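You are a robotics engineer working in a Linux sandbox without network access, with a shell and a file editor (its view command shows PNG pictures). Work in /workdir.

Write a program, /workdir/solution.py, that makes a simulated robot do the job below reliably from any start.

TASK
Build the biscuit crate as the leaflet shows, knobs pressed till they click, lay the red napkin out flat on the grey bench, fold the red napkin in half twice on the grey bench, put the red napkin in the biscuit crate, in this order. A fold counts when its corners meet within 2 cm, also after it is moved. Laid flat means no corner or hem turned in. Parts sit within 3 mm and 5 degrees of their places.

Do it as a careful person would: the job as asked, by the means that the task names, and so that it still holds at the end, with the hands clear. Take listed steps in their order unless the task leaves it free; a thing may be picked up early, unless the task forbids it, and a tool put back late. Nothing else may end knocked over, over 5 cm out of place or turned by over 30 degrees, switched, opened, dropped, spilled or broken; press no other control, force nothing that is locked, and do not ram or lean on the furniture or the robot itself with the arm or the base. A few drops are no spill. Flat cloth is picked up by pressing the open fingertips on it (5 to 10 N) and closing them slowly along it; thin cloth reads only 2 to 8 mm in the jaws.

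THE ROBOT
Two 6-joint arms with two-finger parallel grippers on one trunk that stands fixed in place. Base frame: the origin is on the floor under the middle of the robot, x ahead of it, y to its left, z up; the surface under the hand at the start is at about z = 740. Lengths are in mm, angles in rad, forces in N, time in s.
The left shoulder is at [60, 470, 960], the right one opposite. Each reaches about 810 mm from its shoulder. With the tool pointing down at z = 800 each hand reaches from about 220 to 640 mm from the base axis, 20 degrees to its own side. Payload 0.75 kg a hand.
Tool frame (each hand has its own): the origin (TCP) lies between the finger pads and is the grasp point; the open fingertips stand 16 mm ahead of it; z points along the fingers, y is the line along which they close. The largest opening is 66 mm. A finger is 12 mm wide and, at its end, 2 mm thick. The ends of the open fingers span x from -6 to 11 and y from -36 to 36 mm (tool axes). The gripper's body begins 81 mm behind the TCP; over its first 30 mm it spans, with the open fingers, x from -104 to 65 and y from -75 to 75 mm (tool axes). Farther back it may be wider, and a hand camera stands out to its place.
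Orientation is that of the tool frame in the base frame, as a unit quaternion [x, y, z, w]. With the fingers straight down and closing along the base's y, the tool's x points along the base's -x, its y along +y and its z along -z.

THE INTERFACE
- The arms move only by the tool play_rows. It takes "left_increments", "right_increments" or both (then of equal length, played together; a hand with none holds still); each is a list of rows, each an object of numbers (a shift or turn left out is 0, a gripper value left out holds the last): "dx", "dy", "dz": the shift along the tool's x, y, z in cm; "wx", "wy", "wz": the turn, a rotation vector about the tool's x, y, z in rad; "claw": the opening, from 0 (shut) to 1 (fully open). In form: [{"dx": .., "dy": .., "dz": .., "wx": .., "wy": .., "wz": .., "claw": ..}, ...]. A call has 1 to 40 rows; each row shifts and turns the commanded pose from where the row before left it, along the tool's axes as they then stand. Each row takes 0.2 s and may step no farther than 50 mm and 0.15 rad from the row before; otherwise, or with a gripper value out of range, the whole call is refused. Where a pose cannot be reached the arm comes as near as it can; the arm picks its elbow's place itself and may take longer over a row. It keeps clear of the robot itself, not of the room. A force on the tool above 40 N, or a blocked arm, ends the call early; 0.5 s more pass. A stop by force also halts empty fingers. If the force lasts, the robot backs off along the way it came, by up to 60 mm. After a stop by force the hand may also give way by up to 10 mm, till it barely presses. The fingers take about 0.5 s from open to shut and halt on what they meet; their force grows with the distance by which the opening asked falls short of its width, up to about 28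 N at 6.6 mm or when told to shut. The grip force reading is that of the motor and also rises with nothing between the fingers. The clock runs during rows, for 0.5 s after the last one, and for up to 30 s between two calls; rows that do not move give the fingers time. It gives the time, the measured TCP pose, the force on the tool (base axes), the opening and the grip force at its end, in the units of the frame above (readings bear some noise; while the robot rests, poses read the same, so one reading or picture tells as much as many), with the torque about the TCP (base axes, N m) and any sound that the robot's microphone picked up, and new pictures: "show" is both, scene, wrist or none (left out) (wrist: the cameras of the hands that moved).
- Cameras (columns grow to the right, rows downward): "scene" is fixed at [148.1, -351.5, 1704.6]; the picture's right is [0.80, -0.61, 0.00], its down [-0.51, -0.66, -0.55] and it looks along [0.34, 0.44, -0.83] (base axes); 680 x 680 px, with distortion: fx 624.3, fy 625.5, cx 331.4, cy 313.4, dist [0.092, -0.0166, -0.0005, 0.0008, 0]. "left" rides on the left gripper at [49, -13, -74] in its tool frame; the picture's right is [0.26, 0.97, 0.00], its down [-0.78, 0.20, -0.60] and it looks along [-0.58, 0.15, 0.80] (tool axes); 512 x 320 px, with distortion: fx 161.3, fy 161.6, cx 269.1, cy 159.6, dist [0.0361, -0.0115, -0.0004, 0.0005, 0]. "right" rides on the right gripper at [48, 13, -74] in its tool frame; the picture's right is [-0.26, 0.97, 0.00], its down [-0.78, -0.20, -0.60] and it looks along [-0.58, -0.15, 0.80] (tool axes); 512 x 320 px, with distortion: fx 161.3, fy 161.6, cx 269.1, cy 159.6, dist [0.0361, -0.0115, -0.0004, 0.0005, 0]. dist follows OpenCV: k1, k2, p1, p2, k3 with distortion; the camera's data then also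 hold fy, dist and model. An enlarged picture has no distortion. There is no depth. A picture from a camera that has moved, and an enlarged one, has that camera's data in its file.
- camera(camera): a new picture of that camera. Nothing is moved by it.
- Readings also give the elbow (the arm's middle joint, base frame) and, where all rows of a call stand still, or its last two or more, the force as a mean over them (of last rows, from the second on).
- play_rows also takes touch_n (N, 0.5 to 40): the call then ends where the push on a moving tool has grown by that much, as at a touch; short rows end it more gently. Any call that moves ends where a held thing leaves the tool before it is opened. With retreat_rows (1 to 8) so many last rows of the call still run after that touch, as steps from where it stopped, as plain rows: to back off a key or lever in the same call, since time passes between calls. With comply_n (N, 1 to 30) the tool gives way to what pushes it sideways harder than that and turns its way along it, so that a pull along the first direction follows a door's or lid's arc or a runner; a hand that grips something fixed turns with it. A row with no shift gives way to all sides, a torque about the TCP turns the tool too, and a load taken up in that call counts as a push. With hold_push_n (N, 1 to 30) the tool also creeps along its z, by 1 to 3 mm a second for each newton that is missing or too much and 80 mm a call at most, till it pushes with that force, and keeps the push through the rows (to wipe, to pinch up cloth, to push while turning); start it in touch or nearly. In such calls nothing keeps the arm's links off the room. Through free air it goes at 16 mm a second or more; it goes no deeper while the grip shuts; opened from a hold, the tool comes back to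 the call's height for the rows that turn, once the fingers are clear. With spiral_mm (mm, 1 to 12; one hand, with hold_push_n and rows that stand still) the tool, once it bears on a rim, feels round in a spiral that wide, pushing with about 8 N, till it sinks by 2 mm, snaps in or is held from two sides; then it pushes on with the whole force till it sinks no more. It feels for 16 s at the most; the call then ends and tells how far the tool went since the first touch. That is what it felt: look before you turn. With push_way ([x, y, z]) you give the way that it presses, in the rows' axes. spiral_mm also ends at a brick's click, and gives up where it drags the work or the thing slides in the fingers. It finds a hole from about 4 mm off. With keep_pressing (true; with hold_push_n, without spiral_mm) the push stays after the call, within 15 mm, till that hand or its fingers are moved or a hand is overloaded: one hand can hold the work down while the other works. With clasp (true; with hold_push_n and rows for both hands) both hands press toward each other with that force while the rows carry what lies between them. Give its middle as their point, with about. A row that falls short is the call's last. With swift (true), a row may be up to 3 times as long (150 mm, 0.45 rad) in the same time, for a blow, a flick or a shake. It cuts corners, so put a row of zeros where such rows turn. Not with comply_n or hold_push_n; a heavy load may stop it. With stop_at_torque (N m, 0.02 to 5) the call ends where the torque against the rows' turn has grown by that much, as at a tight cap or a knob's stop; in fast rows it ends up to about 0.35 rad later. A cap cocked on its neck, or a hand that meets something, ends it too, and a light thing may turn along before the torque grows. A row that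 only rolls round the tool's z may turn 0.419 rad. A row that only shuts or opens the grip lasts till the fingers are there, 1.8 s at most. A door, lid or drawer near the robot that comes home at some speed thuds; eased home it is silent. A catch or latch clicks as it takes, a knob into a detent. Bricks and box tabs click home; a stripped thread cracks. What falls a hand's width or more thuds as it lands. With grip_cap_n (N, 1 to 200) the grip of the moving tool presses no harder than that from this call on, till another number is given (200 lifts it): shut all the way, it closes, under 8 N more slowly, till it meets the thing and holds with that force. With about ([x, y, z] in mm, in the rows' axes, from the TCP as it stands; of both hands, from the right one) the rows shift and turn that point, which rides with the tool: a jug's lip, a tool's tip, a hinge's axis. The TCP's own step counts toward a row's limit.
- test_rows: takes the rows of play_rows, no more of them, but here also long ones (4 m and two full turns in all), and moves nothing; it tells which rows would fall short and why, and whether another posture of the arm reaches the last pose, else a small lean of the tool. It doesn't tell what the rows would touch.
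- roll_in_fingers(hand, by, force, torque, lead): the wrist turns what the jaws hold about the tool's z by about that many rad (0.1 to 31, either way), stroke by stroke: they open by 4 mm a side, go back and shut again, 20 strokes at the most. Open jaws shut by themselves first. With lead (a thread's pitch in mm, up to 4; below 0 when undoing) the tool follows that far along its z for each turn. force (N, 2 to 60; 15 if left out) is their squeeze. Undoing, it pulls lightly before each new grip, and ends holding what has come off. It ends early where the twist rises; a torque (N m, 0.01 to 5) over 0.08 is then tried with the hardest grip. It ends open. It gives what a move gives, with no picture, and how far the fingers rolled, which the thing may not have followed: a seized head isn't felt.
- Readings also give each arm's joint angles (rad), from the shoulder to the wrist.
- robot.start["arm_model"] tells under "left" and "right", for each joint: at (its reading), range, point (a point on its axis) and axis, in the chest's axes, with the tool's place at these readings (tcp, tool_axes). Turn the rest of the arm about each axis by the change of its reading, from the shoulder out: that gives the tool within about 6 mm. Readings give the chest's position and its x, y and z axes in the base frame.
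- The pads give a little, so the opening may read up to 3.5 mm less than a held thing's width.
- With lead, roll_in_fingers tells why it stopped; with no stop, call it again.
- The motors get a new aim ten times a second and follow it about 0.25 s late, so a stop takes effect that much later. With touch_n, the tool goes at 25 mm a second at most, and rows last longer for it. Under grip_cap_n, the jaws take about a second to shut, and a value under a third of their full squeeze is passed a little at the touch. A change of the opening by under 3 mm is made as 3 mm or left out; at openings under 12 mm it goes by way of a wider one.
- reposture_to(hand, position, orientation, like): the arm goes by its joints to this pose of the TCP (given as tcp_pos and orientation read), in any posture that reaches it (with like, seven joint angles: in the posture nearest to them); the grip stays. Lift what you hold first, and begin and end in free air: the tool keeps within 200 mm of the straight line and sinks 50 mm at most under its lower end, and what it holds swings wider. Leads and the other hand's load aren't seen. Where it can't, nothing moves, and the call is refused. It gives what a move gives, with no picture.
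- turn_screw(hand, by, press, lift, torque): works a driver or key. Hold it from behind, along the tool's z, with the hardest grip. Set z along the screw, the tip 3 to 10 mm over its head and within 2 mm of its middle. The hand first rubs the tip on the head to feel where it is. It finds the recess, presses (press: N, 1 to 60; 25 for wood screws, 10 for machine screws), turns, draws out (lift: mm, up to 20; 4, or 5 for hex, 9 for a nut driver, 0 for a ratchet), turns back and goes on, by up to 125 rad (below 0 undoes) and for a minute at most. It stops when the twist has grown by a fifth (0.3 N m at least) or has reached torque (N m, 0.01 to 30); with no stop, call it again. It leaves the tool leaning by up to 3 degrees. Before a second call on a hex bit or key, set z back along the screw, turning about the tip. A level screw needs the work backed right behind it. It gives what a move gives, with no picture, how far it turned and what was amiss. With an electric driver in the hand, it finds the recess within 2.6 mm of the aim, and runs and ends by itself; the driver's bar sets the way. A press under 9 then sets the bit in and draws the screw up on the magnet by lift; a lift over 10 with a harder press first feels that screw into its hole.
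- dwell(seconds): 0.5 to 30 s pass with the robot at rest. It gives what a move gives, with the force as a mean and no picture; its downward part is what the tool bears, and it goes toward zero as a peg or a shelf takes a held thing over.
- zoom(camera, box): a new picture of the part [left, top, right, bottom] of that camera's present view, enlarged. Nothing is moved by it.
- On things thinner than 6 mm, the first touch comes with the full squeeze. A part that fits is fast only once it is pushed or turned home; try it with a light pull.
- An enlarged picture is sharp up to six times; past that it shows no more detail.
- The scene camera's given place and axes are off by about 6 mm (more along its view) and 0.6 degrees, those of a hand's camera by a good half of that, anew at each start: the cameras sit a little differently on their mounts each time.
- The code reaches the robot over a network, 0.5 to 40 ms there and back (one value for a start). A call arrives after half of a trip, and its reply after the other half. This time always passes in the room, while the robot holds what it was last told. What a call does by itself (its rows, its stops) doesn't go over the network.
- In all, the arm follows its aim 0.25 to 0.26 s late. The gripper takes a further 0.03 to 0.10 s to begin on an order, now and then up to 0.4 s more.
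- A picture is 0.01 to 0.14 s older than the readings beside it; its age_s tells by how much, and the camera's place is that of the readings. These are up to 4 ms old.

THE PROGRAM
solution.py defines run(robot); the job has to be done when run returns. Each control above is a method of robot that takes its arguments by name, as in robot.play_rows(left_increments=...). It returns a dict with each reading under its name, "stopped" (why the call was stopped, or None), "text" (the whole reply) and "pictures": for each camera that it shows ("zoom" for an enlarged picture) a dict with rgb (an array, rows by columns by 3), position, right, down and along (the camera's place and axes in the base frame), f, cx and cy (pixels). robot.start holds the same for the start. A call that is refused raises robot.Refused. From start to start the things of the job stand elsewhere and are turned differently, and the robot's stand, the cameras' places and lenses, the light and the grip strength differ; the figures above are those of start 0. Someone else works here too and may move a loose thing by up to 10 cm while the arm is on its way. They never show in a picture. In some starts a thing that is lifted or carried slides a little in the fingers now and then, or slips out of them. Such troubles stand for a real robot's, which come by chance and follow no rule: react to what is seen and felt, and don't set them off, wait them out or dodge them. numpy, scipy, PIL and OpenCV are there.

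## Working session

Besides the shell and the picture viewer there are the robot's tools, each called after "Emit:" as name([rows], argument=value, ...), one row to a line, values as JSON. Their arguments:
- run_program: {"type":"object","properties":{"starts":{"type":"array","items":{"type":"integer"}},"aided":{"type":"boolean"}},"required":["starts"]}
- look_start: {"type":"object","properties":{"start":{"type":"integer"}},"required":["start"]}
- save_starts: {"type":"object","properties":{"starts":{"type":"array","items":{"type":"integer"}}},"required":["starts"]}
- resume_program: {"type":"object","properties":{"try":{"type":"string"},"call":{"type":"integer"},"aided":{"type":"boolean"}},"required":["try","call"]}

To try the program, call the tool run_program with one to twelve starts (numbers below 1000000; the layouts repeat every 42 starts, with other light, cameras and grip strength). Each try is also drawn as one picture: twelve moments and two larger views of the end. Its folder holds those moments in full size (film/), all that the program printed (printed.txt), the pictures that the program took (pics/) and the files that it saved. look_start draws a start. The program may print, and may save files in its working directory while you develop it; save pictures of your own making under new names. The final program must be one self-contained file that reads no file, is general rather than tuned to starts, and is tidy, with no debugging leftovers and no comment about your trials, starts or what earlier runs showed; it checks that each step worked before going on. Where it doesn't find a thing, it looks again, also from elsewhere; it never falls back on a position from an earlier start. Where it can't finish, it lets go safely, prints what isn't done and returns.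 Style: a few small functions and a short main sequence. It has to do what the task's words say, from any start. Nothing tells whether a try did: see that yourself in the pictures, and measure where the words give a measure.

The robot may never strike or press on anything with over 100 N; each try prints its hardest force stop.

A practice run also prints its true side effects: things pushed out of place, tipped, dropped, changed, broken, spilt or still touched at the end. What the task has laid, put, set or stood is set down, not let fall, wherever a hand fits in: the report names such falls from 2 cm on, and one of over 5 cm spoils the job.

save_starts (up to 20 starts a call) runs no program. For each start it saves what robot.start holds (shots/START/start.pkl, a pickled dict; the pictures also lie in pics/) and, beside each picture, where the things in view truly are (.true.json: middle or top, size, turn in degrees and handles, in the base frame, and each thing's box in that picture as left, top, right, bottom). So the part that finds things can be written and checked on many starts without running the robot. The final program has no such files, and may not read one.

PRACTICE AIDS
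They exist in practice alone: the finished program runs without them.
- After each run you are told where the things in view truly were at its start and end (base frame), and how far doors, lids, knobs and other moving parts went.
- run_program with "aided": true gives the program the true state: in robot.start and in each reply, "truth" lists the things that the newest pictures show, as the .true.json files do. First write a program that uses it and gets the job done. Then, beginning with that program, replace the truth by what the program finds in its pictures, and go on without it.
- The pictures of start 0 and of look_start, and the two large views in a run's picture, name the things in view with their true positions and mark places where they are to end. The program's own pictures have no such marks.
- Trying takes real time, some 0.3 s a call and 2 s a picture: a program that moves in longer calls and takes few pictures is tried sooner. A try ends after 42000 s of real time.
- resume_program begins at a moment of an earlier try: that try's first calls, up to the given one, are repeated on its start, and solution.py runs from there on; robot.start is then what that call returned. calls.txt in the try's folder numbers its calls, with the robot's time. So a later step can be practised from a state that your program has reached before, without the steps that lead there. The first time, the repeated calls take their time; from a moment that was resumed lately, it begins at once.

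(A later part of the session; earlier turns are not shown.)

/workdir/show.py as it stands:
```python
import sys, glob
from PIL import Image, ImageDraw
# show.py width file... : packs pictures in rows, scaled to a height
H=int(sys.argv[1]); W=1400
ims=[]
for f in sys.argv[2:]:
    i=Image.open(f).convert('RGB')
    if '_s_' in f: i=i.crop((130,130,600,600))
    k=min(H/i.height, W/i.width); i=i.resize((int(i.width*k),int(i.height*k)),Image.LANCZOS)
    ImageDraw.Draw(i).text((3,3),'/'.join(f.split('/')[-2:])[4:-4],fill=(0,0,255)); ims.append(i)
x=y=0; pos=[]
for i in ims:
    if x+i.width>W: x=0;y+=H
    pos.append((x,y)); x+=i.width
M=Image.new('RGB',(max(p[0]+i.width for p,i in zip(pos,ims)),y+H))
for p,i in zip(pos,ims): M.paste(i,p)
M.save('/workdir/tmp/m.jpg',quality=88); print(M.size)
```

```bash
cd /workdir; for s in 7 38; do echo "=== $s"; awk '/CHECKPOINT walls/{f=1} f' runs/101_start$s/log.txt | awk '/CHECKPOINT built/{exit} {print}' | grep -v "NAP\|  lean\| at l\| shut l" | cut -c1-170 | head -90; done
```

```text
=== 7
 386 #396 CHECKPOINT walls
 387 #397 == knob 4
 390 #401 spots [286.8 250.5 345.5 450.7 324.7 402.2 353.5 217.3]
 397 #407 knob [286.8 250.5 754. ] [0.7, 0.4, 0.31, 0.59] [283.1 247.6 749.8] tilt 98.45 152.20
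 397 #408 crate 0 0.67 [-0.1 -0.6 -0. ]
 397 #408 rise 1.98
 397 #408 plan inf
 397 #408 plan rest 82 1.75
 410 #412 pick 0.76 [-0.1 -0.3 -1. ] [-1.  -0.5  4.5] tool [-0.  -0.2 -1. ] [-0.9  0.5 -0. ]
 415 #415    TRUTH red corner knob [279. 258. 770.]
 420 #418    TRUTH red corner knob [418. 368. 797.]
 423 #419    TRUTH red corner knob [418. 369. 773.]
 428 #421 == knob 4
 430 #425 spots [345.4 451.2 420.1 359.5 324.7 402.5 354.1 215.9]
 438 #432 knob [345.4 451.2 754. ] [0.87, 0.59, 0.33, 0.39] [343.1 446.  756.8] tilt 87.36 -56.50
 438 #433 crate 0 0.69 [-0. -0. -0.]
 438 #433 rise 2.21
 438 #433 plan 4.99
 449 #438 pick 0.97 [-0.2 -0.2  0.3] [ 0.2  0.1 -0.1] tool [-0.2  0.3 -0.9] [-0.5  0.8  0.4]
 454 #441    TRUTH red corner knob [340. 455. 779.]
 456 #442 seat [286.2 -39.2 806.6] tool [-0.6 -0.7 -0.4] [ 0.2  0.3 -0.9]
 461 #447   peg 0.66 [0.57, 0.75] moved [-0.  -0.2 -1.1 -1.4 -1.  -0. ] off [-0.2  0.2 23.5] axis [-1.3  0.9] err [-0.2  0.2 -0.3] F [-5.6  7.9  3.9]
 464 #451   peg 0.62 [0.65, 0.73] moved [ 0.1 -0.  -0.3 -0.2 -0.1 -0. ] off [ 0.4 -0.2 13.7] axis [-0.3  0.1] err [ 0.2 -0.1 -2. ] F [-7.8  8.   2.9]
 468 #454   peg 0.61 [0.73, 0.71] moved [ 0.4  0.6  0.4  1.5 -1.2  0. ] off [ 0.1 -1.4  8.5] axis [-1.3 -0.9] err [-0.3 -1.7  7.1] F [-6.2  7.5  9. ]
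 474 #457   peg 0.64 [0.72, 0.71] moved [ 0.2  1.6  0.6  3.6 -1.2  0. ] off [-0.1 -0.8  2.4] axis [-1.4 -3.3] err [-0.4 -2.3  0.9] F [-0.1  1.4  4.5]
 477 #460 press plan 0.23 left [ 0.  -0.1 -1. ] [1.  0.3 0. ]
 477 #461    REFUSED swing left [-0.8  0.7  1.4 -1.2  1.3  2. ] [-1.1  0.7  1.   0.   1.4  0.1] it found no way there; nothing moved
 484 #467    REFUSED swing left [-0.6 -0.1  1.9 -0.   1.4  0.1] [-1.1  0.7  1.   0.   1.4  0.1] it found no way there; nothing moved
 484 #467 RETRY fit_knobs the left arm finds no way to [287. -43. 905.]
 492 #474 == knob 3
 494 #478 spots [324.6 402.3 419.7 360.  353.4 217.3]
 502 #485 knob [324.6 402.3 754. ] [0.93, 0.48, 0.31, 0.53] [321.  397.5 756.4] tilt 85.87 -155.86
 502 #486 crate 0 0.64 [ 0.1 -0.1  0.1]
 502 #486 rise 2.51
 502 #486 plan 5.64
 513 #491 pick 0.78 [-0.4 -1.1  0.9] [-0.2  0.6  0.2] tool [ 0.6  0.3 -0.8] [-0.7 -0.3 -0.6]
 518 #494    TRUTH red corner knob [319. 406. 776.]
 520 #495 seat [290.7 190.4 806.6] tool [ 0.2  0.7 -0.7] [0.2 0.6 0.7]
 520 #496    REFUSED swing left [-0.7 -0.3  2.6 -2.2 -0.7  1.3] [-1.2  0.5  1.6  0.5  1.7  0.5] it found no way there; nothing moved
 521 #498    REFUSED swing left [-0.6 -0.1  1.9 -2.2 -0.7  1.3] [-0.6 -0.1  1.9 -1.5 -0.1  1.1] it found no way there; nothing moved
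 521 #499    REFUSED swing left [-0.6 -0.1  1.9 -2.2 -0.7  1.3] [-0.6 -0.1  1.9 -0.8  0.5  0.9] it found no way there; nothing moved
 521 #500    REFUSED swing left [-0.6 -0.1  1.9 -2.2 -0.7  1.3] [-0.6 -0.1  1.9 -0.2  1.1  0.7] it found no way there; nothing moved
 521 #501    REFUSED swing left [-0.6 -0.1  1.9 -2.2 -0.7  1.3] [-0.6 -0.1  1.9  0.5  1.7  0.5] it found no way there; nothing moved
 521 #502    REFUSED swing left [-0.6 -0.1  1.9 -2.2 -0.7  1.3] [-1.2  0.5  1.6  0.5  1.7  0.5] it found no way there; nothing moved
 533 #508 == knob 3
 537 #512 spots [326.7 398.9 419.6 359.9 354.6 216.2]
 544 #518 knob [419.6 359.9 770. ] [0.89, 0.27, 0.46, 0.35] [417.7 360.6 767.9] tilt 83.12 -169.29
 544 #519 crate 0 0.63 [ 0.3 -0.2 -0. ]
 544 #519 rise 2.37
 544 #519 plan 4.13
 553 #523 pick 0.90 [ 0.3 -0.5  0.5] [ 0.  -0.1  0.1] tool [ 0.7  0.1 -0.7] [0.7 0.1 0.7]
 560 #527 seat [521.  186.  806.6] tool [ 0.2 -0.5 -0.8] [-0.3  0.7 -0.6]
 567 #532   peg 0.85 [0.62, 0.9] moved [ 1.2 -1.  -0.5  0.5  1.   0. ] off [ 2.1  1.5 24. ] axis [ 1.  -0.8] err [ 0.9  2.4 -0.5] F [ 2.1 -0.4  3.1]
 569 #536   peg 0.79 [0.6, 0.9] moved [ 0.4  0.2 -0.1  0.  -0.1  0. ] off [ 0.9 -0.1 17.4] axis [-0.1  0.1] err [ 0.5 -0.2  1.5] F [ 1.6 -0.1  3.2]
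 573 #539   peg 0.73 [0.69, 0.82] moved [-0.5  1.1  0.2  1.2 -0.2  0. ] off [0.3 0.3 2. ] axis [-0.5 -1. ] err [ 0.6 -0.7  0.8] F [0.2 1.  6.9]
 577 #542 press plan 0.13 left [ 0.  0. -1.] [0.5 0.9 0. ]
 581 #546   press look 0.80 [-1.6  0.3  0. ]
 590 #552    SOUND heard: snap
 595 #554 == knob 2
 598 #558 spots [326.7 398.9 353.9 215.7]
 605 #564 knob [353.9 215.7 754. ] [0.85, 0.44, 0.33, 0.3] [356.7 215.  748.9] tilt 81.70 11.00
 605 #565 crate 0 0.68 [-0.   0.2 -0. ]
 605 #565 rise 1.80
 605 #565 plan inf
 605 #565 plan rest 82 inf
 605 #565 plan rest 81.70 inf
 605 #565 == knob 2
 613 #569 spots [326.6 398.8 355.8 217.8]
 620 #575 knob [326.6 398.8 754. ] [0.92, 0.46, 0.27, 0.51] [323.5 394.6 755.8] tilt 81.66 -152.51
 620 #576 crate 0 0.67 [ 0.1  0.1 -0. ]
 620 #576 rise 2.96
 620 #576 plan 4.75
 630 #580 pick 0.75 [-0.  -0.8  1.3] [-0.3  0.7  0.2] tool [ 0.4  0.2 -0.9] [-0.8 -0.4 -0.5]
 637 #584 seat [291.2 190.5 806.6] tool [ 0.3  0.7 -0.6] [0.2 0.5 0.8]
 643 #589   peg 0.38 [0.43, 0.67] moved [ 0.   1.2 -0.5 -0.9  0.4 -0. ] off [-0.7 -0.  25. ] axis [0.5 1.3] err [-0.6 -1.1  0.6] F [0.3 0.5 2.7]
 646 #593   peg 0.45 [0.47, 0.62] moved [-0.3  0.1 -0.3 -0.3  0.3 -0. ] off [ 0.4 -0.8 15.7] axis [0.3 0.3] err [ 0.8 -0.9  0. ] F [-2.6  8.5  4.6]
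 650 #596   peg 0.46 [0.51, 0.63] moved [-0.6  0.3  0.4  0.7  4.4 -0. ] off [ 2.2 -1.9 10.6] axis [ 3.5 -0.4] err [ 2.3 -2.   9.2] F [-3.2  3.6 16.6]
 656 #599   peg 0.37 [0.53, 0.58] moved [0.5 0.7 1.8 0.7 2.1 0. ] off [ 4.7 -3.2  9.2] axis [ 1.1 -0.6] err [ 3.7 -3.8  6.4] F [ 1.2 -0.8 14.4]
 660 #604   peg 0.36 [0.48, 0.6] moved [ 0.3  1.   1.9  1.4  1.7 -0. ] off [ 0.   1.2 25. ] axis [ 1.6 -1.3] err [-0.4  0.2 -1.9] F [ 0.2 -1.6  3.6]
 663 #608   peg 0.40 [0.54, 0.64] moved [-0.6  0.3  0.8  1.8  0.9 -0. ] off [-0.   1.4 16.7] axis [ 1.  -1.6] err [ 0.6  1.2 -0. ] F [ 0.7 -2.3  3.5]
 667 #611   peg 0.36 [0.5, 0.62] moved [-0.4  0.3  0.1  0.9 -0.6  0. ] off [-0.4  0.   3. ] axis [-1.  -1.3] err [-0.1 -0.4  1.8] F [-2.   4.8  6.5]
 671 #614 press plan 0.01 left [ 0.  0. -1.] [0.9 0.5 0. ]
 675 #618   press look 0.88 [-1.8 -1.3  0. ]
 681 #622    SOUND heard: snap
 684 #624 == knob 1
 686 #628 spots [355.4 217.9]
 693 #634 knob [355.4 217.9 754. ] [0.87, 0.45, 0.33, 0.27] [356.9 215.  749. ] tilt 81.59 11.03
 693 #635 crate 0 0.65 [0. 0. 0.]
 693 #635 rise 1.72
 693 #635 plan inf
=== 38
 366 #362 CHECKPOINT walls
 366 #363 == knob 4
 370 #367 spots [285.1 466.2 344.2 397.  353.4 464.5 298.4 306.8]
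 378 #374 knob [285.1 466.2 754. ] [0.89, 0.3, 0.49, 0.25] [288.1 472.1 750.5] tilt 81.98 15.58
 378 #375 crate 0 0.69 [-0.2  0.6 -0.2]
 378 #375 rise 0.18
 378 #375 plan 3.76
 390 #381 pick 0.90 [-0.4 -0.1  0.1] [-0.2  0.5  0.1] tool [-0.5 -0.2 -0.8] [-0.8 -0.2  0.6]
 396 #384    TRUTH red corner knob [270. 470. 771.]
 397 #385 seat [519.3 -48.8 806.6] tool [ 0.2 -0.7 -0.7] [-0.2  0.6 -0.7]
 404 #391   peg 0.80 [0.68, 0.9] moved [ 3.7  0.2 -1.9  0.1  0.3  0. ] off [ 3.3  1.4 20.7] axis [ 0.4 -0.4] err [-0.4  1.  -2.3] F [0.8 0.  3.8]
 406 #395   peg 0.80 [0.86, 0.89] moved [ 0.3  0.7 -0.3 -0.1 -0.2 -0. ] off [-0.4 -0.3 14.4] axis [-0.1 -0. ] err [-0.6 -1.  -1.3] F [ 1.4 -0.9  3. ]
 410 #398   peg 0.77 [0.94, 0.87] moved [ 0.1 -0.2 -0.1  0.3 -0.1  0. ] off [-0.4  0.2  1.3] axis [-0.4 -0.5] err [-0.6  0.3  0.4] F [-2.8  4.   4.9]
 414 #401 press plan 4.76 right [ 0.2  0.2 -1. ] [-0.7  0.7  0. ]
 421 #406   press look 0.83 [-3.8 -1.9  0. ]
 430 #411    SOUND heard: snap
 436 #414 == knob 3
 438 #418 spots [344.2 396.9 353.4 464.6 298.4 306.8]
 445 #424 knob [344.2 396.9 754. ] [0.88, 0.32, 0.27, 0.27] [342.9 389.6 761.6] tilt 0.82 -30.14
 445 #425 crate 0 0.68 [0.5 0.5 0. ]
 445 #425 rise 0.56
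 445 #425 plan 0.29
 456 #429 pick 0.96 [-0.7  0.2  0.4] [-0.3 -1.3 -0. ] tool [-0.  0. -1.] [-1.  0.  0.]
 461 #432    TRUTH red corner knob [326. 388. 781.]
 463 #433 seat [296.2 188.  806.6] tool [ 0.  0. -1.] [-0.6  0.8  0. ]
 467 #438   peg 0.45 [0.38, 0.62] moved [ 0.2  1.  -0.3 -1.  -0.7  0. ] off [-0.1  0.5 24.9] axis [-0.8  1.3] err [-0.3 -0.3  0.3] F [ 2.  -0.4  4.5]
 470 #442   peg 0.46 [0.4, 0.6] moved [-0.9 -0.3  0.1 -0.2 -0.4 -0. ] off [-0.9  0.4 16.1] axis [-0.4  0.1] err [-0.   0.7 -0. ] F [-0.6  2.   3.4]
 474 #445   peg 0.39 [0.4, 0.57] moved [-0.2 -0.   0.5  1.7  1.   0. ] off [ 3.2 -3.   9.7] axis [ 0.3 -0.9] err [ 3.  -2.5  8.3] F [ 0.7  0.3 14.5]
 480 #448   peg 0.35 [0.39, 0.61] moved [ 0.1 -0.1  0.4 -0.1  0.9 -0. ] off [ 5.8 -5.6  7.4] axis [-0.1  1.1] err [ 5.2 -4.9  6.1] F [ 3.4 -4.4 12. ]
 485 #453   peg 0.34 [0.36, 0.59] moved [ 0.4 -0.5  0.6  0.8  1.9  0. ] off [ 0.8 -1.1 26.1] axis [ 1.7 -0.7] err [ 0.3 -0.6  0.5] F [ 1.4 -0.6  3.4]
 488 #457   peg 0.38 [0.37, 0.58] moved [ 0.7  0.4  0.7  0.6  1.  -0. ] off [ 0.3 -0.2 16.5] axis [ 0.8 -0.4] err [-0.5 -0.5 -0.1] F [ 0.3 -0.6  3.6]
 491 #460   peg 0.32 [0.43, 0.57] moved [-0.6  0.3  0.5  0.  -0.8  0. ] off [ 3.2 -4.9 10. ] axis [-1.8  1. ] err [ 3.3 -4.7  8.5] F [ 1.4 -1.  14.5]
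 497 #463   peg 0.34 [0.4, 0.58] moved [-0.3  0.2  0.5  0.6 -1.4  0. ] off [ 4.1 -6.6  8.4] axis [-2.3  0.3] err [ 4.  -6.4  6.9] F [ 5.3 -6.6 13.4]
 502 #468   peg 0.33 [0.35, 0.59] moved [-0.1 -0.   0.4  0.6 -1.3 -0. ] off [-0.2 -2.1 24.9] axis [-1.1 -0.8] err [-0.  -2.1 -0.5] F [ 1.2 -0.4  3.9]
 505 #472   peg 0.32 [0.36, 0.62] moved [0.  0.3 0.1 0.3 0.1 0. ] off [ 1.7 -0.3 16.6] axis [-0.1 -0.3] err [ 1.6 -0.6  0.5] F [ 0.8 -1.8  4. ]
 508 #475   peg 0.31 [0.4, 0.65] moved [ 0.4  0.5  1.2  0.3 -0.6  0. ] off [ 4.2 -3.5 10.8] axis [-1.5  0.7] err [ 3.4 -3.5  8.6] F [ 1.3 -3.4 13. ]
 514 #478   peg 0.28 [0.35, 0.61] moved [-0.4 -0.3  0.2  0.8 -0.8  0. ] off [ 4.6 -5.8  8. ] axis [-1.9  0.5] err [ 4.5 -4.9  6.8] F [ 4.  -7.5 12.9]
 519 #483   peg 0.27 [0.34, 0.63] moved [-0.1 -0.1  0.2  0.5 -0.3 -0. ] off [ 0.3  0.6 25.7] axis [-0.2 -0.5] err [0.5 0.7 0.5] F [ 1.1 -0.7  3.1]
 522 #487   peg 0.24 [0.35, 0.62] moved [-0.  -0.1  0.4  0.5  0.4  0. ] off [ 0.2 -0.6 15.8] axis [ 0.3 -0.6] err [ 0.2 -0.6 -0.6] F [ 0.1 -2.2  3.6]
 526 #490   peg 0.23 [0.37, 0.61] moved [-0.   0.1  0.4  0.5  0.4  0. ] off [ 0.6 -0.8  5.4] axis [ 0.1 -0.2] err [ 0.5 -0.7  4. ] F [-1.6  0.2 10.2]
 530 #493 press plan 0.01 left [ 0.  0. -1.] [0.7 0.7 0. ]
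 533 #497   press look 0.10 [1.5 2.  0. ]
 534 #498 press plan 0.01 left [ 0.  0. -1.] [0.7 0.7 0. ]
 538 #502   press look 0.08 [1.8 2.  0. ]
 539 #503 press plan 0.01 left [ 0.  0. -1.] [0.7 0.7 0. ]
 543 #507   press look 0.10 [1.7 2.1 0. ]
 544 #508 NO CLICK
 544 #508 == knob 2
 546 #512 spots [352.5 465.  298.4 306.9 319.5 129.6]
 554 #519 knob [352.5 465.  754. ] [0.88, 0.29, 0.49, 0.24] [352.8 460.4 758.3] tilt 81.83 -12.39
 554 #520 crate 0 0.68 [ 0.   0.3 -0. ]
 554 #520 rise 0.39
 554 #520 plan 4.05
 563 #525 pick 0.99 [-0.5  0.6 -0.1] [0.2 1.1 0. ] tool [-0.5  0.1 -0.9] [-0.9  0.2  0.5]
 569 #528    TRUTH red corner knob [336. 459. 780.]
 570 #529 seat [289.8 -41.6 806.6] tool [-0.5 -0.6 -0.6] [ 0.4  0.4 -0.8]
 576 #534   peg 0.42 [0.4, 0.77] moved [ 1.   0.9  0.5 -1.8  2.1  0. ] off [ 1.8  1.6 23.3] axis [1.9 1.4] err [ 0.7  0.5 -2.1] F [1.1 0.5 3.6]
 580 #538   peg 0.45 [0.34, 0.75] moved [ 0.4  0.2 -0.1 -0.7  1.2 -0. ] off [ 0.6 -0.8 14.9] axis [1.1 0.8] err [ 0.2 -1.  -1. ] F [-6.5  8.1  2.8]
 583 #541   peg 0.51 [0.39, 0.77] moved [ 0.5 -0.6 -0.4 -0.2  0.6 -0. ] off [ 0.3 -1.5 10.1] axis [0.8 0.7] err [-0.1 -0.7  9.4] F [-0.4  4.9 11.5]
 589 #544   peg 0.55 [0.33, 0.77] moved [ 1.1 -0.4 -0.5  0.5  0.3 -0. ] off [ 0.6 -3.8  9.6] axis [0.6 0.3] err [-0.3 -3.   9. ] F [ 1.3  0.2 11.1]
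 594 #549   peg 0.44 [0.4, 0.75] moved [-0.3  0.7 -0.4 -0.   2.   0. ] off [-1.8  1.1 23.4] axis [ 1.9 -0.2] err [-1.5  0.2 -1.2] F [-0.3  2.1  4. ]
 597 #553   peg 0.44 [0.35, 0.71] moved [ 0.  -0.   0.   0.4 -0.5 -0. ] off [-0.3  0.1 16.6] axis [-0.6 -0.5] err [-0.4  0.1  0.5] F [ 1.7 -1.   3. ]
 600 #556   peg 0.47 [0.31, 0.74] moved [ 0.4 -0.2 -0.2 -0.2  0.8 -0. ] off [ 1.2 -1.3  9.9] axis [1.1 0.9] err [ 0.9 -0.7  9. ] F [-1.2  4.4 12. ]
 606 #559   peg 0.50 [0.35, 0.74] moved [ 0.5 -0.2  0.  -0.   1.  -0. ] off [ 1.8 -3.   9.6] axis [1.5 0.9] err [ 1.5 -2.4  8.6] F [ 1.   1.  11.1]
 611 #564   peg 0.46 [0.33, 0.73] moved [ 0.1  0.3 -0.1  0.1  1.4 -0. ] off [ 1.6  0.5 24.4] axis [1.4 0.1] err [ 1.5  0.3 -0.4] F [ 1.  -1.2  3.1]
 614 #568   peg 0.46 [0.35, 0.72] moved [-0.2 -0.   0.2  0.2 -0.3 -0. ] off [-1.   0.2 15.2] axis [ 0.  -0.1] err [-0.7  0.3 -1. ] F [ 0.5 -0.1  3.5]
 618 #571   peg 0.49 [0.36, 0.73] moved [ 0.6 -0.5  0.  -0.5 -0.1  0. ] off [ 0.7 -1.9  9.9] axis [0.1 1. ] err [ 0.2 -1.1  8.9] F [-2.   4.  10.6]
 624 #574   peg 0.50 [0.37, 0.72] moved [ 0.6 -0.4  0.3 -0.6  0.4 -0. ] off [ 1.2 -3.9  9.5] axis [0.7 1.3] err [ 0.7 -3.2  8.2] F [ 1.8 -0.5 10.8]
 629 #579   peg 0.37 [0.36, 0.74] moved [-0.3  0.4  0.1 -0.3  0.9  0. ] off [-0.1  1.3 24.6] axis [0.9 0.2] err [ 0.2  0.9 -0.5] F [ 2.  -0.2  3.5]
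 632 #583   peg 0.42 [0.38, 0.71] moved [ 0.3 -0.4 -0.1  0.2  0.2 -0. ] off [-2.3  0.3 14.6] axis [ 0.6 -0.5] err [-2.4  0.5 -1.3] F [-2.4  4.2  4.3]
 635 #586   peg 0.56 [0.34, 0.78] moved [ 1.2 -0.8  0.2 -0.8 -1.7  0. ] off [ 1.5 -3.6  9.8] axis [-1.9  1.4] err [ 0.3 -2.5  8.6] F [-0.9  3.1  9.7]
 641 #589   peg 0.52 [0.36, 0.71] moved [ 0.4 -0.3  0.3 -0.9 -0.3  0. ] off [ 0.7 -4.8  9.5] axis [-0.1  1.8] err [ 0.4 -4.2  8.1] F [-0.5  0.9  9.9]
 646 #594   peg 0.39 [0.31, 0.72] moved [-0.2  0.5  0.   0.1 -0.2  0. ] off [-0.1 -0.2 25.9] axis [-0.5  0. ] err [-0.  -0.6  0.8] F [ 1.6 -1.9  3.4]
 649 #598   peg 0.42 [0.31, 0.73] moved [-0.1 -0.2  0.1  0.3 -0.3 -0. ] off [-1.  -0.4 15.4] axis [-0.3 -0.3] err [-0.9 -0.3 -0.8] F [-0.2  1.2  2.3]
 652 #601   peg 0.50 [0.36, 0.74] moved [ 0.9 -0.5  0.  -1.3 -0.5  0. ] off [ 2.1 -2.3 10. ] axis [-0.3  1.9] err [ 1.3 -1.4  8.9] F [-3.   6.2 11.1]
 659 #604   peg 0.55 [0.36, 0.75] moved [ 1.1 -0.6  0.3 -0.9 -0.6  0. ] off [ 3.1 -4.5  9.7] axis [-0.4  1.7] err [ 2.1 -3.5  8.4] F [ 2.1 -2.  10.7]
 675 #611 == knob 2
 677 #615 spots [354.  464.6 298.4 307.  306.8 155.1]
 684 #621 knob [298.4 307.  754. ] [0.65, 0.21, 0.39, 0.28] [300.1 311.  750.6] tilt 98.93 -109.97
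 684 #622 crate 0 0.72 [-0.4 -0.4  0.1]
 684 #622 rise 1.21
 684 #622 plan inf
 684 #622 plan rest 82 1.29
 696 #626 pick 0.75 [-0.9  0.2 -1.2] [-0.7  1.3 -6.1] tool [ 0.1  0.1 -1. ] [-0.3 -0.9 -0.2]
 702 #629    TRUTH red corner knob [284. 310. 770.]
 707 #632    TRUTH red corner knob [404. 392. 796.]
 709 #633    TRUTH red corner knob [405. 389. 772.]
 714 #635 == knob 2
 718 #639 spots [419.3 389.1 353.8 464.1 258.9  56.8]
 725 #645 knob [419.3 389.1 770. ] [0.9, 0.53, 0.33, 0.33] [420.8 389.  770.1] tilt 81.94 -93.49
```

```bash
cd /workdir; d=runs/101_start38; ls $d/*peg.jpg | xargs -n1 basename | tr '\n' ' '; python3 show.py 400 $d/v0442_peg.jpg $d/v0448_peg.jpg $d/v0538_peg.jpg $d/v0544_peg.jpg; grep -n "misfit down\|== part\|errors\|^.*cal " $d/log.txt | cut -c1-150; awk '/== knob 2/{n++} n>=3' $d/log.txt | cut -c1-140 | grep -v "NAP\|  lean\| at l\| shut l\|   peg" | head -60
```

```text
v0391_peg.jpg v0395_peg.jpg v0398_peg.jpg v0438_peg.jpg v0442_peg.jpg v0445_peg.jpg v0448_peg.jpg v0453_peg.jpg v0457_peg.jpg v0460_peg.jpg v0463_peg.jpg v0468_peg.jpg v0472_peg.jpg v0475_peg.jpg v0478_peg.jpg v0483_peg.jpg v0487_peg.jpg v0490_peg.jpg v0534_peg.jpg v0538_peg.jpg v0541_peg.jpg v0544_peg.jpg v0549_peg.jpg v0553_peg.jpg v0556_peg.jpg v0559_peg.jpg v0564_peg.jpg v0568_peg.jpg v0571_peg.jpg v0574_peg.jpg v0579_peg.jpg v0583_peg.jpg v0586_peg.jpg v0589_peg.jpg v0594_peg.jpg v0598_peg.jpg v0601_peg.jpg v0604_peg.jpg v0659_peg.jpg v0663_peg.jpg v0666_peg.jpg v0669_peg.jpg v0674_peg.jpg v0678_peg.jpg v0681_peg.jpg v0684_peg.jpg v0689_peg.jpg v0693_peg.jpg v0696_peg.jpg v0699_peg.jpg v0704_peg.jpg v0708_peg.jpg v0711_peg.jpg v0714_peg.jpg v0719_peg.jpg v0723_peg.jpg v0726_peg.jpg v0729_peg.jpg v0762_peg.jpg v0766_peg.jpg v0769_peg.jpg v0772_peg.jpg v0777_peg.jpg v0781_peg.jpg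 v0784_peg.jpg v0787_peg.jpg v0792_peg.jpg v0796_peg.jpg v0799_peg.jpg v0802_peg.jpg v0807_peg.jpg v0811_peg.jpg v0814_peg.jpg v0817_peg.jpg v0822_peg.jpg v0826_peg.jpg v0829_peg.jpg v0832_peg.jpg v0896_peg.jpg v0929_peg.jpg v0933_peg.jpg v0936_peg.jpg v0939_peg.jpg v0944_peg.jpg v0948_peg.jpg v0951_peg.jpg v0954_peg.jpg v1306_peg.jpg v1310_peg.jpg v1313_peg.jpg v1316_peg.jpg (1280, 1600)
2:  13 #14 cal left 673 889 [10.  -0.1  2.4] [-3.7  1.3  2.5]
3:  16 #21 cal left 740 1008 [-0.7  0.9  0.4] [-0.1 -0.4  0.1]
4:  19 #28 cal left 838 1070 [0.8 1.7 1. ] [ 0.1  0.1 -0. ]
5:  22 #35 cal left 842 1060 [ 2.  -0.3  0.6] [-0.   0.2 -0.1]
6:  25 #42 cal left 908 1203 [ 0.1 -0.4  0.9] [-0.  0. -0.]
7:  29 #49 cal left 447 727 [ 0.4  1.2 -0.4] [-0.2  0.  -0.1]
8:  32 #56 cal left 643 860 [ 0.2  0.8 -0.4] [-0.1 -0.   0. ]
9:  32 #56 errors [ 0.4  0.1 -0.4 -3.2 -0.9 -1.3] [11.6  6.4 -0.1  0.8 -0.5 -1.7]
10:  37 #64 cal right 903 1092 [19.  -0.7 -0.3] [-0.5  1.4 -1.4]
11:  37 #64 errors [-1.5  0.1 -0.1  1.5  0.6 -0.7] [ 5.5  3.   0.4 -3.5 -0.9  1.7]
39: 116 #111 == part cream 1 0
53: 148 #144    misfit down [ 1.2  5.6  0.3  1.2  2.1 -2.9]
54: 154 #147 == part red -1 0
70: 195 #185    misfit down [-1.5 -0.9 -1.6 -1.5 -3.7 -3.1]
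71: 199 #188 == part green 0 1
85: 232 #221    misfit down [ 1.   0.3 -1.8  1.   0.6 -0.2]
86: 236 #224 == part green 0 -1
100: 268 #257    misfit down [-1.2  0.5  0.5 -1.2 -0.6 -1.2]
101: 272 #260 == part brown 0 1
113: 302 #293    misfit down [ 0.1 -1.4 -0.2  0.  -1.3  2.1]
114: 305 #296 == part brown 0 -1
126: 337 #331    misfit down [ 1.   1.5  2.7  1.  -0.1 -0.2]
136: 362 #359    misfit down [ 0.5  1.3  2.   0.5  0.  -0.1]
 714 #635 == knob 2
 718 #639 spots [419.3 389.1 353.8 464.1 258.9  56.8]
 725 #645 knob [419.3 389.1 770. ] [0.9, 0.53, 0.33, 0.33] [420.8 389.  770.1] tilt 81.94 -93.49
 725 #646 crate 0 0.73 [ 0.1 -0.   0. ]
 725 #646 rise 0.12
 725 #646 plan 4.06
 733 #650 pick 0.97 [-0.2  0.5  0.5] [ 0.5 -0.   0.2] tool [ 0.   0.6 -0.8] [0.1 0.8 0.6]
 740 #654 seat [525.7 181.6 806.6] tool [ 0.1 -0.7 -0.7] [-0.1  0.7 -0.7]
 844 #736 == knob 2
 846 #740 spots [353.8 464.3 420.  389.4]
 854 #747 knob [353.8 464.3 754. ] [0.88, 0.29, 0.42, 0.28] [354.4 460.  758.2] tilt 81.46 -9.91
 854 #748 crate 0 0.67 [ 0.4 -0.1 -0.1]
 854 #748 rise 0.64
 854 #748 plan 3.98
 864 #753 pick 0.96 [-0.9  0.4  0.5] [0.1 0.8 0. ] tool [-0.5  0.1 -0.8] [-0.8  0.1  0.6]
 872 #757 seat [526.3 181.2 806.6] tool [ 0.1 -0.7 -0.7] [-0.1  0.7 -0.7]
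 977 #839 == knob 2
 979 #843 spots [419.7 389.2 350.5 464.1 320.2 128.6]
 986 #849 knob [320.2 128.6 754. ] [0.13, 0.07, 0.0, 0.06] [300.6 131.5 771. ] tilt 80.18 10.12
 986 #850 crate 0 0.64 [ 0.3 -0.1 -0.1]
 986 #850 == knob 2
 988 #854 spots [419.9 389.3 350.7 463.7 307.6 155.9]
 996 #860 knob [307.6 155.9 754. ] [0.22, 0.18, 0.02, 0.28] [296.6 162.  770.4] tilt 102.03 -83.68
 996 #861 crate 0 0.65 [ 0.1  0.  -0. ]
 996 #861 == knob 2
 998 #865 spots [419.8 389.  350.5 463.6 259.7  52.3]
1006 #871 knob [259.7  52.3 754. ] [0.01, 0.02, 0.0, 0.0] [277.4  51.  746.9] tilt 125.64 -156.47
1006 #872 crate 0 0.61 [ 0. -0. -0.]
1006 #872 == knob 2
1008 #876 spots [420.  389.4 350.6 463.7]
1015 #882 knob [420.  389.4 770. ] [0.6, 0.31, 0.33, 0.28] [420.9 388.9 771.3] tilt 98.19 -86.19
1015 #883 crate 0 0.65 [-0. -0. -0.]
1015 #883 rise -0.01
1015 #883 plan 5.27
1026 #887 pick 0.43 [-0.7  0.4 -0.5] [ 0.7  0.2 -1. ] tool [-0.   0.7 -0.7] [ 0.  -0.7 -0.7]
1033 #891 seat [289.8 -41.8 806.6] tool [-0.5 -0.6 -0.6] [-0.4 -0.4  0.8]
1036 #892    TRUTH green fir side [ 423. -166.  775.]
1036 #892    TRUTH green fir side [345.  50. 775.]
1036 #892    TRUTH red star side [275. -98. 775.]
1036 #892    TRUTH cream arched side [491. -18. 786.]
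1036 #892    TRUTH red corner knob [142.  80.  59.]
1036 #892    TRUTH crate base [383. -58. 779.]
1036 #892    SOUND heard: thud
1051 #902 == knob 2
1055 #906 spots [421.5 391.8 350.4 464. ]
1062 #912 knob [421.5 391.8 770. ] [0.6, 0.29, 0.21, 0.29] [422.6 391.3 771.3] tilt 96.96 -84.83
1062 #913 crate 0 0.07 [-0.3 -0.9  0.7]
1062 #916 crate 1 0.39 [-0.  -1.3  0.4]
1062 #916 rise -0.18
1062 #916 plan 5.24
1070 #920 pick 0.87 [-0.4  0.4  0.5] [-1.3  0.2 -2.7] tool [-0.1  0.7 -0.7] [-0.1  0.7  0.7]
1078 #924 seat [465.8  88.5 806.6] tool [-0.4 -0.7 -0.6] [ 0.3  0.5 -0.8]
1118 #957 press plan 0.27 left [ 0. -0. -1.] [0.7 0.7 0. ]
1123 #961   press look 0.81 [ 2.1 -1.1  0. ]
1128 #964    SOUND heard: snap
1133 #967 == knob 1
1136 #971 spots [350.5 464. ]
1144 #978 knob [350.5 464.  754. ] [0.87, 0.25, 0.48, 0.27] [350.9 459.6 758.5] tilt 81.92 -14.35
1144 #979 crate 0 0.42 [ 4.2  1.7 -1.9]
1144 #979 rise 0.24
```

View /workdir/tmp/m.jpg

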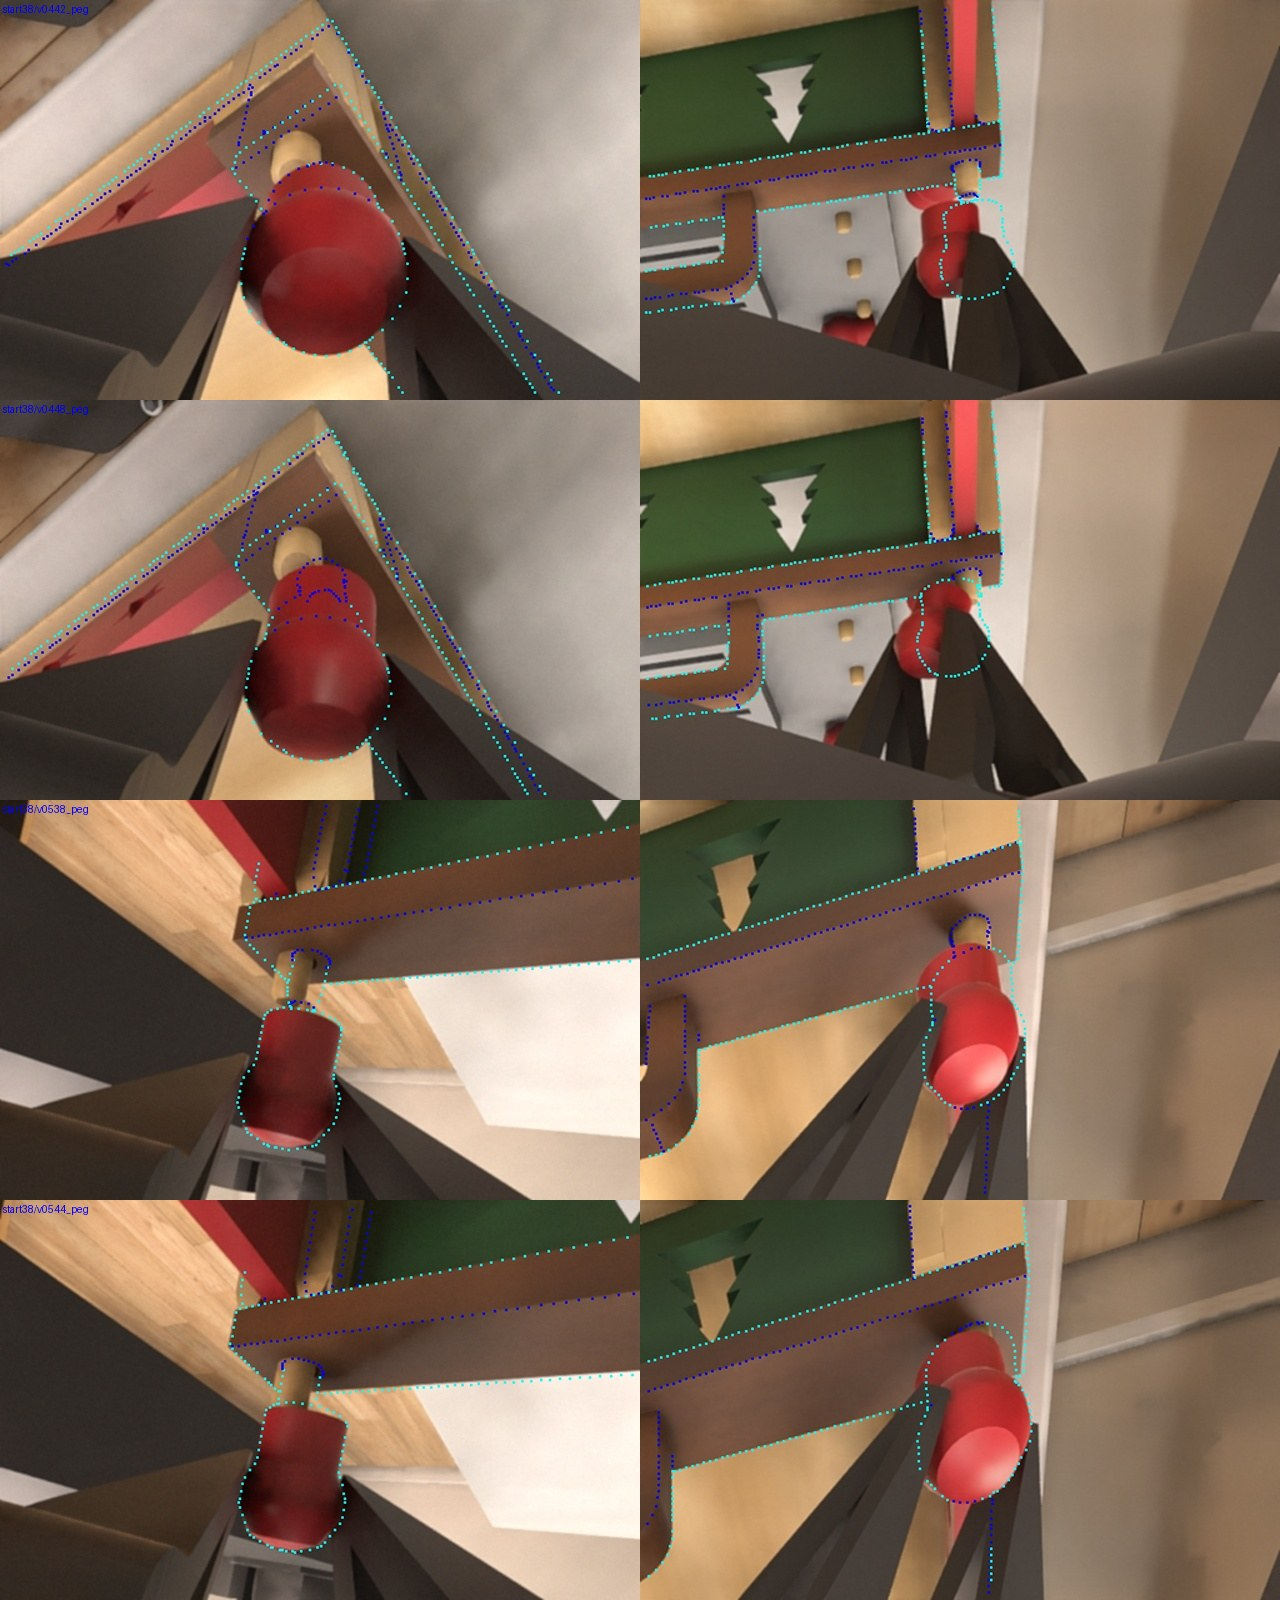

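```bash
cd /workdir; cat t31.py; sed -n '885,896p' runs/101_start38/calls.txt; grep -n "TRUTH crate base" -B12 runs/101_start34/log.txt | cut -c1-150 | tail -50; for s in 13 16 18 2 22 26 29 34 38 4 7 9; do echo $s $(grep -c "cal left" runs/101_start$s/log.txt) $(grep -c "cal right" runs/101_start$s/log.txt) $(grep -c "  peg" runs/101_start$s/log.txt); done
```

```text
exec(open('mock.py').read())
import glob, traceback
def tryit(name, f):
    c=fresh()
    t=c.robot.t
    try: r=f(c); print('OK', name, round(c.robot.t-t), r if not isinstance(r,np.ndarray) else '')
    except Exception as e: print('FAIL', name, repr(e)); traceback.print_exc(limit=-3) if not isinstance(e,Failed) else None
D=np.array([[-1,-1,0],[1,-1,0],[1,1,0],[-1,1,0]])
def sq(dx=0,dy=0,a=0,sx=SIDE,sy=SIDE): return MIDDLE+[dx,dy,0]+(D*[sx/2,sy/2,0])@turn(Z,a).T
class FL:
    def __init__(s,hem): s.hem=hem
    def edge(s,p,i): return p
log=lambda *a:None
look_with=lambda cell,arm,middle,half,floor=0: FL(0)
def lo(c,far,d,by=True):
    t=sq(*d); ends=t[[2,1]] if far else t[[3,0]]; inward=heading(t.mean(0)-ends.mean(0)); k=29 if by else 80
    holds=[(e+k*unit(o-e),inward) for e,o in (ends,ends[::-1])]
    cost=[round(hardship(c,a,h),1) for a,h in zip(c.arms,holds)]
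    if not scoop(c,dict(zip(c.arms,holds)),inners={c.left:-1,c.right:1}): return 'no scoop',cost
    lay_out(c, SPAN if by else hands_apart(c)+6); return cost
for far in (0,1):
    for d in ((0,0,0),(30,30,10),(-20,-30,-10),(20,0,20),(-10,0,0)):
        for by in (True,False): tryit(('lay',far,d,by), lambda c: lo(c,far,d,by))
def f1(c,d):
    pinch_middle(c,sq(*d),1); lay_double(c,1)
for d in ((0,0,0),(39,39,13),(39,-39,-13),(-39,39,-13),(-39,-39,13),(39,39,-13),(39,-39,13)):
    tryit(('fold1',d), lambda c: f1(c,d))
def f2(c,d):
    pinch_middle(c,sq(*d,sy=SIDE/2),2); lay_double(c,2)
for d in ((0,15,0),(39,39,13),(39,-39,-13),(-39,39,-13),(-39,-39,13),(39,39,-13),(39,-39,13)):
    tryit(('fold2',d), lambda c: f2(c,d))
for x in (410,430,450):
    tryit(('turn',x), lambda c: turn_strip(c, sq(x-450,0,0,SIDE/2)))
find_crate=lambda c: None; watch_from=lambda c,k: None; look_in_crate=lambda c: None; neat=lambda *a: True
for way in 'AB':
    P['way']=way
    for d in ((-20,0,0),(-30,15,8),(-10,-15,-8)):
        seq=iter([sq(*d,sx=166,sy=166)]+[sq(490-83-450,-115+83,d[2],166,166)]*9)
        laid_corners=lambda c,l: next(seq)
        tryit(('put',way,d), put_in)
885 1024.7 s play_rows
886 1025.7 s dwell
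887 1025.7 s zoom
888 1028.1 s play_rows
889 1030.0 s play_rows
890 1031.3 s play_rows
891 1032.9 s play_rows
892 1035.6 s reposture_to
893 1037.9 s play_rows
894 1038.9 s dwell
895 1038.9 s zoom
896 1039.0 s zoom
20-  72 #96   straddle [-0.3  1.4 -0.4  2. ]
21-  75 #97    STOP play_rows stopped in row 8 (right hand): the held thing left the tool; the commanded pose is now the measured one
22-  77 #99   clamp [(2.4, 23.5)]
23-  78 #100   SCOOPED 30.00 [2.4] [2.4] [24.1]
24-  86 #102    NAP hung [[658, -217, 824], [590, -168, 988], [579, -216, 1152], [708, -165, 953]] 0.12 1198.00
25- 109 #115    NAP aside [[596, -266, 741], [546, -353, 741], [585, -431, 756], [699, -314, 741]] 0.20 799.00
26- 109 #115 in lane 0.00 22104.00
27- 111 #117 crate 0 0.76 [1.5 0.3 0.1]
28- 111 #117 move [-94.1  51.2   6.5]
29- 111 #117 plan 0.26 0
30- 114 #120 crate 0 0.80 [-0.3 -0.1 -0. ]
31- 118 #122 post l p [398.1 152.5 786.2] err [ 0.6 -0.7  1.2] [-0.1 -0.3 -0.3] F [ 5.5 -2.3 10.3] w 21.90
32: 123 #123    TRUTH crate base [403. 102. 779.]
--
189- 535 #508 crate 0 0.68 [-0.1  0.   0. ]
190- 535 #508 rise 3.68
191- 535 #508 plan 7.28
192- 544 #513 pick 0.48 [0.5 0.3 0.5] [-0.1 -0.2  1.1] tool [-0.2  0.6 -0.8] [-0.  -0.8 -0.6]
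193- 547 #514 at l p [287.3 456.4 760.8] err [ 2.3 -1.3  1. ] [-0.2 -0.3 -0. ] F [-6.7  2.   6.8] w 30.70
194- 549 #515 shut l p [287.8 456.3 760.5] err [ 2.8 -1.3  0.7] [-0.3 -0.5  0.1] F [-2.4 -0.3  7.1] w 20.80
195- 550 #516    TRUTH red corner knob [286. 495. 770.]
196- 552 #517 seat [517.  -41.8 806.6] tool [ 0.2 -0.8 -0.5] [ 0.1 -0.5  0.9]
197- 555 #518    TRUTH red star side [317.  26. 775.]
198- 555 #518    TRUTH green fir side [ 418. -102.  775.]
199- 555 #518    TRUTH green fir side [445. 126. 775.]
200- 555 #518    TRUTH cream arched side [545.  -2. 786.]
201: 555 #518    TRUTH crate base [431.  12. 779.]
202- 558 #522   peg 0.41 [0.14, 0.01] moved [-0.   0.3 -1.8 -2.  -0.4  0. ] off [ 6.5 -2.2 59.1] axis [-0.6  4.3] err [ 6.2 -1.8 35.3] F [-19.5  17.6 
203- 562 #524    TRUTH red star side [212. 266. 774.]
204- 562 #524    TRUTH green fir side [300. 128. 774.]
205- 562 #524    TRUTH green fir side [349. 352. 776.]
206- 562 #524    TRUTH cream arched side [437. 215. 787.]
207: 562 #524    TRUTH crate base [324. 240. 779.]
13 7 4 19
16 7 4 12
18 7 4 16
2 7 4 12
22 7 4 17
26 7 4 12
29 7 4 16
34 6 4 14
38 7 1 91
4 7 4 12
7 7 4 14
9 7 4 33
```

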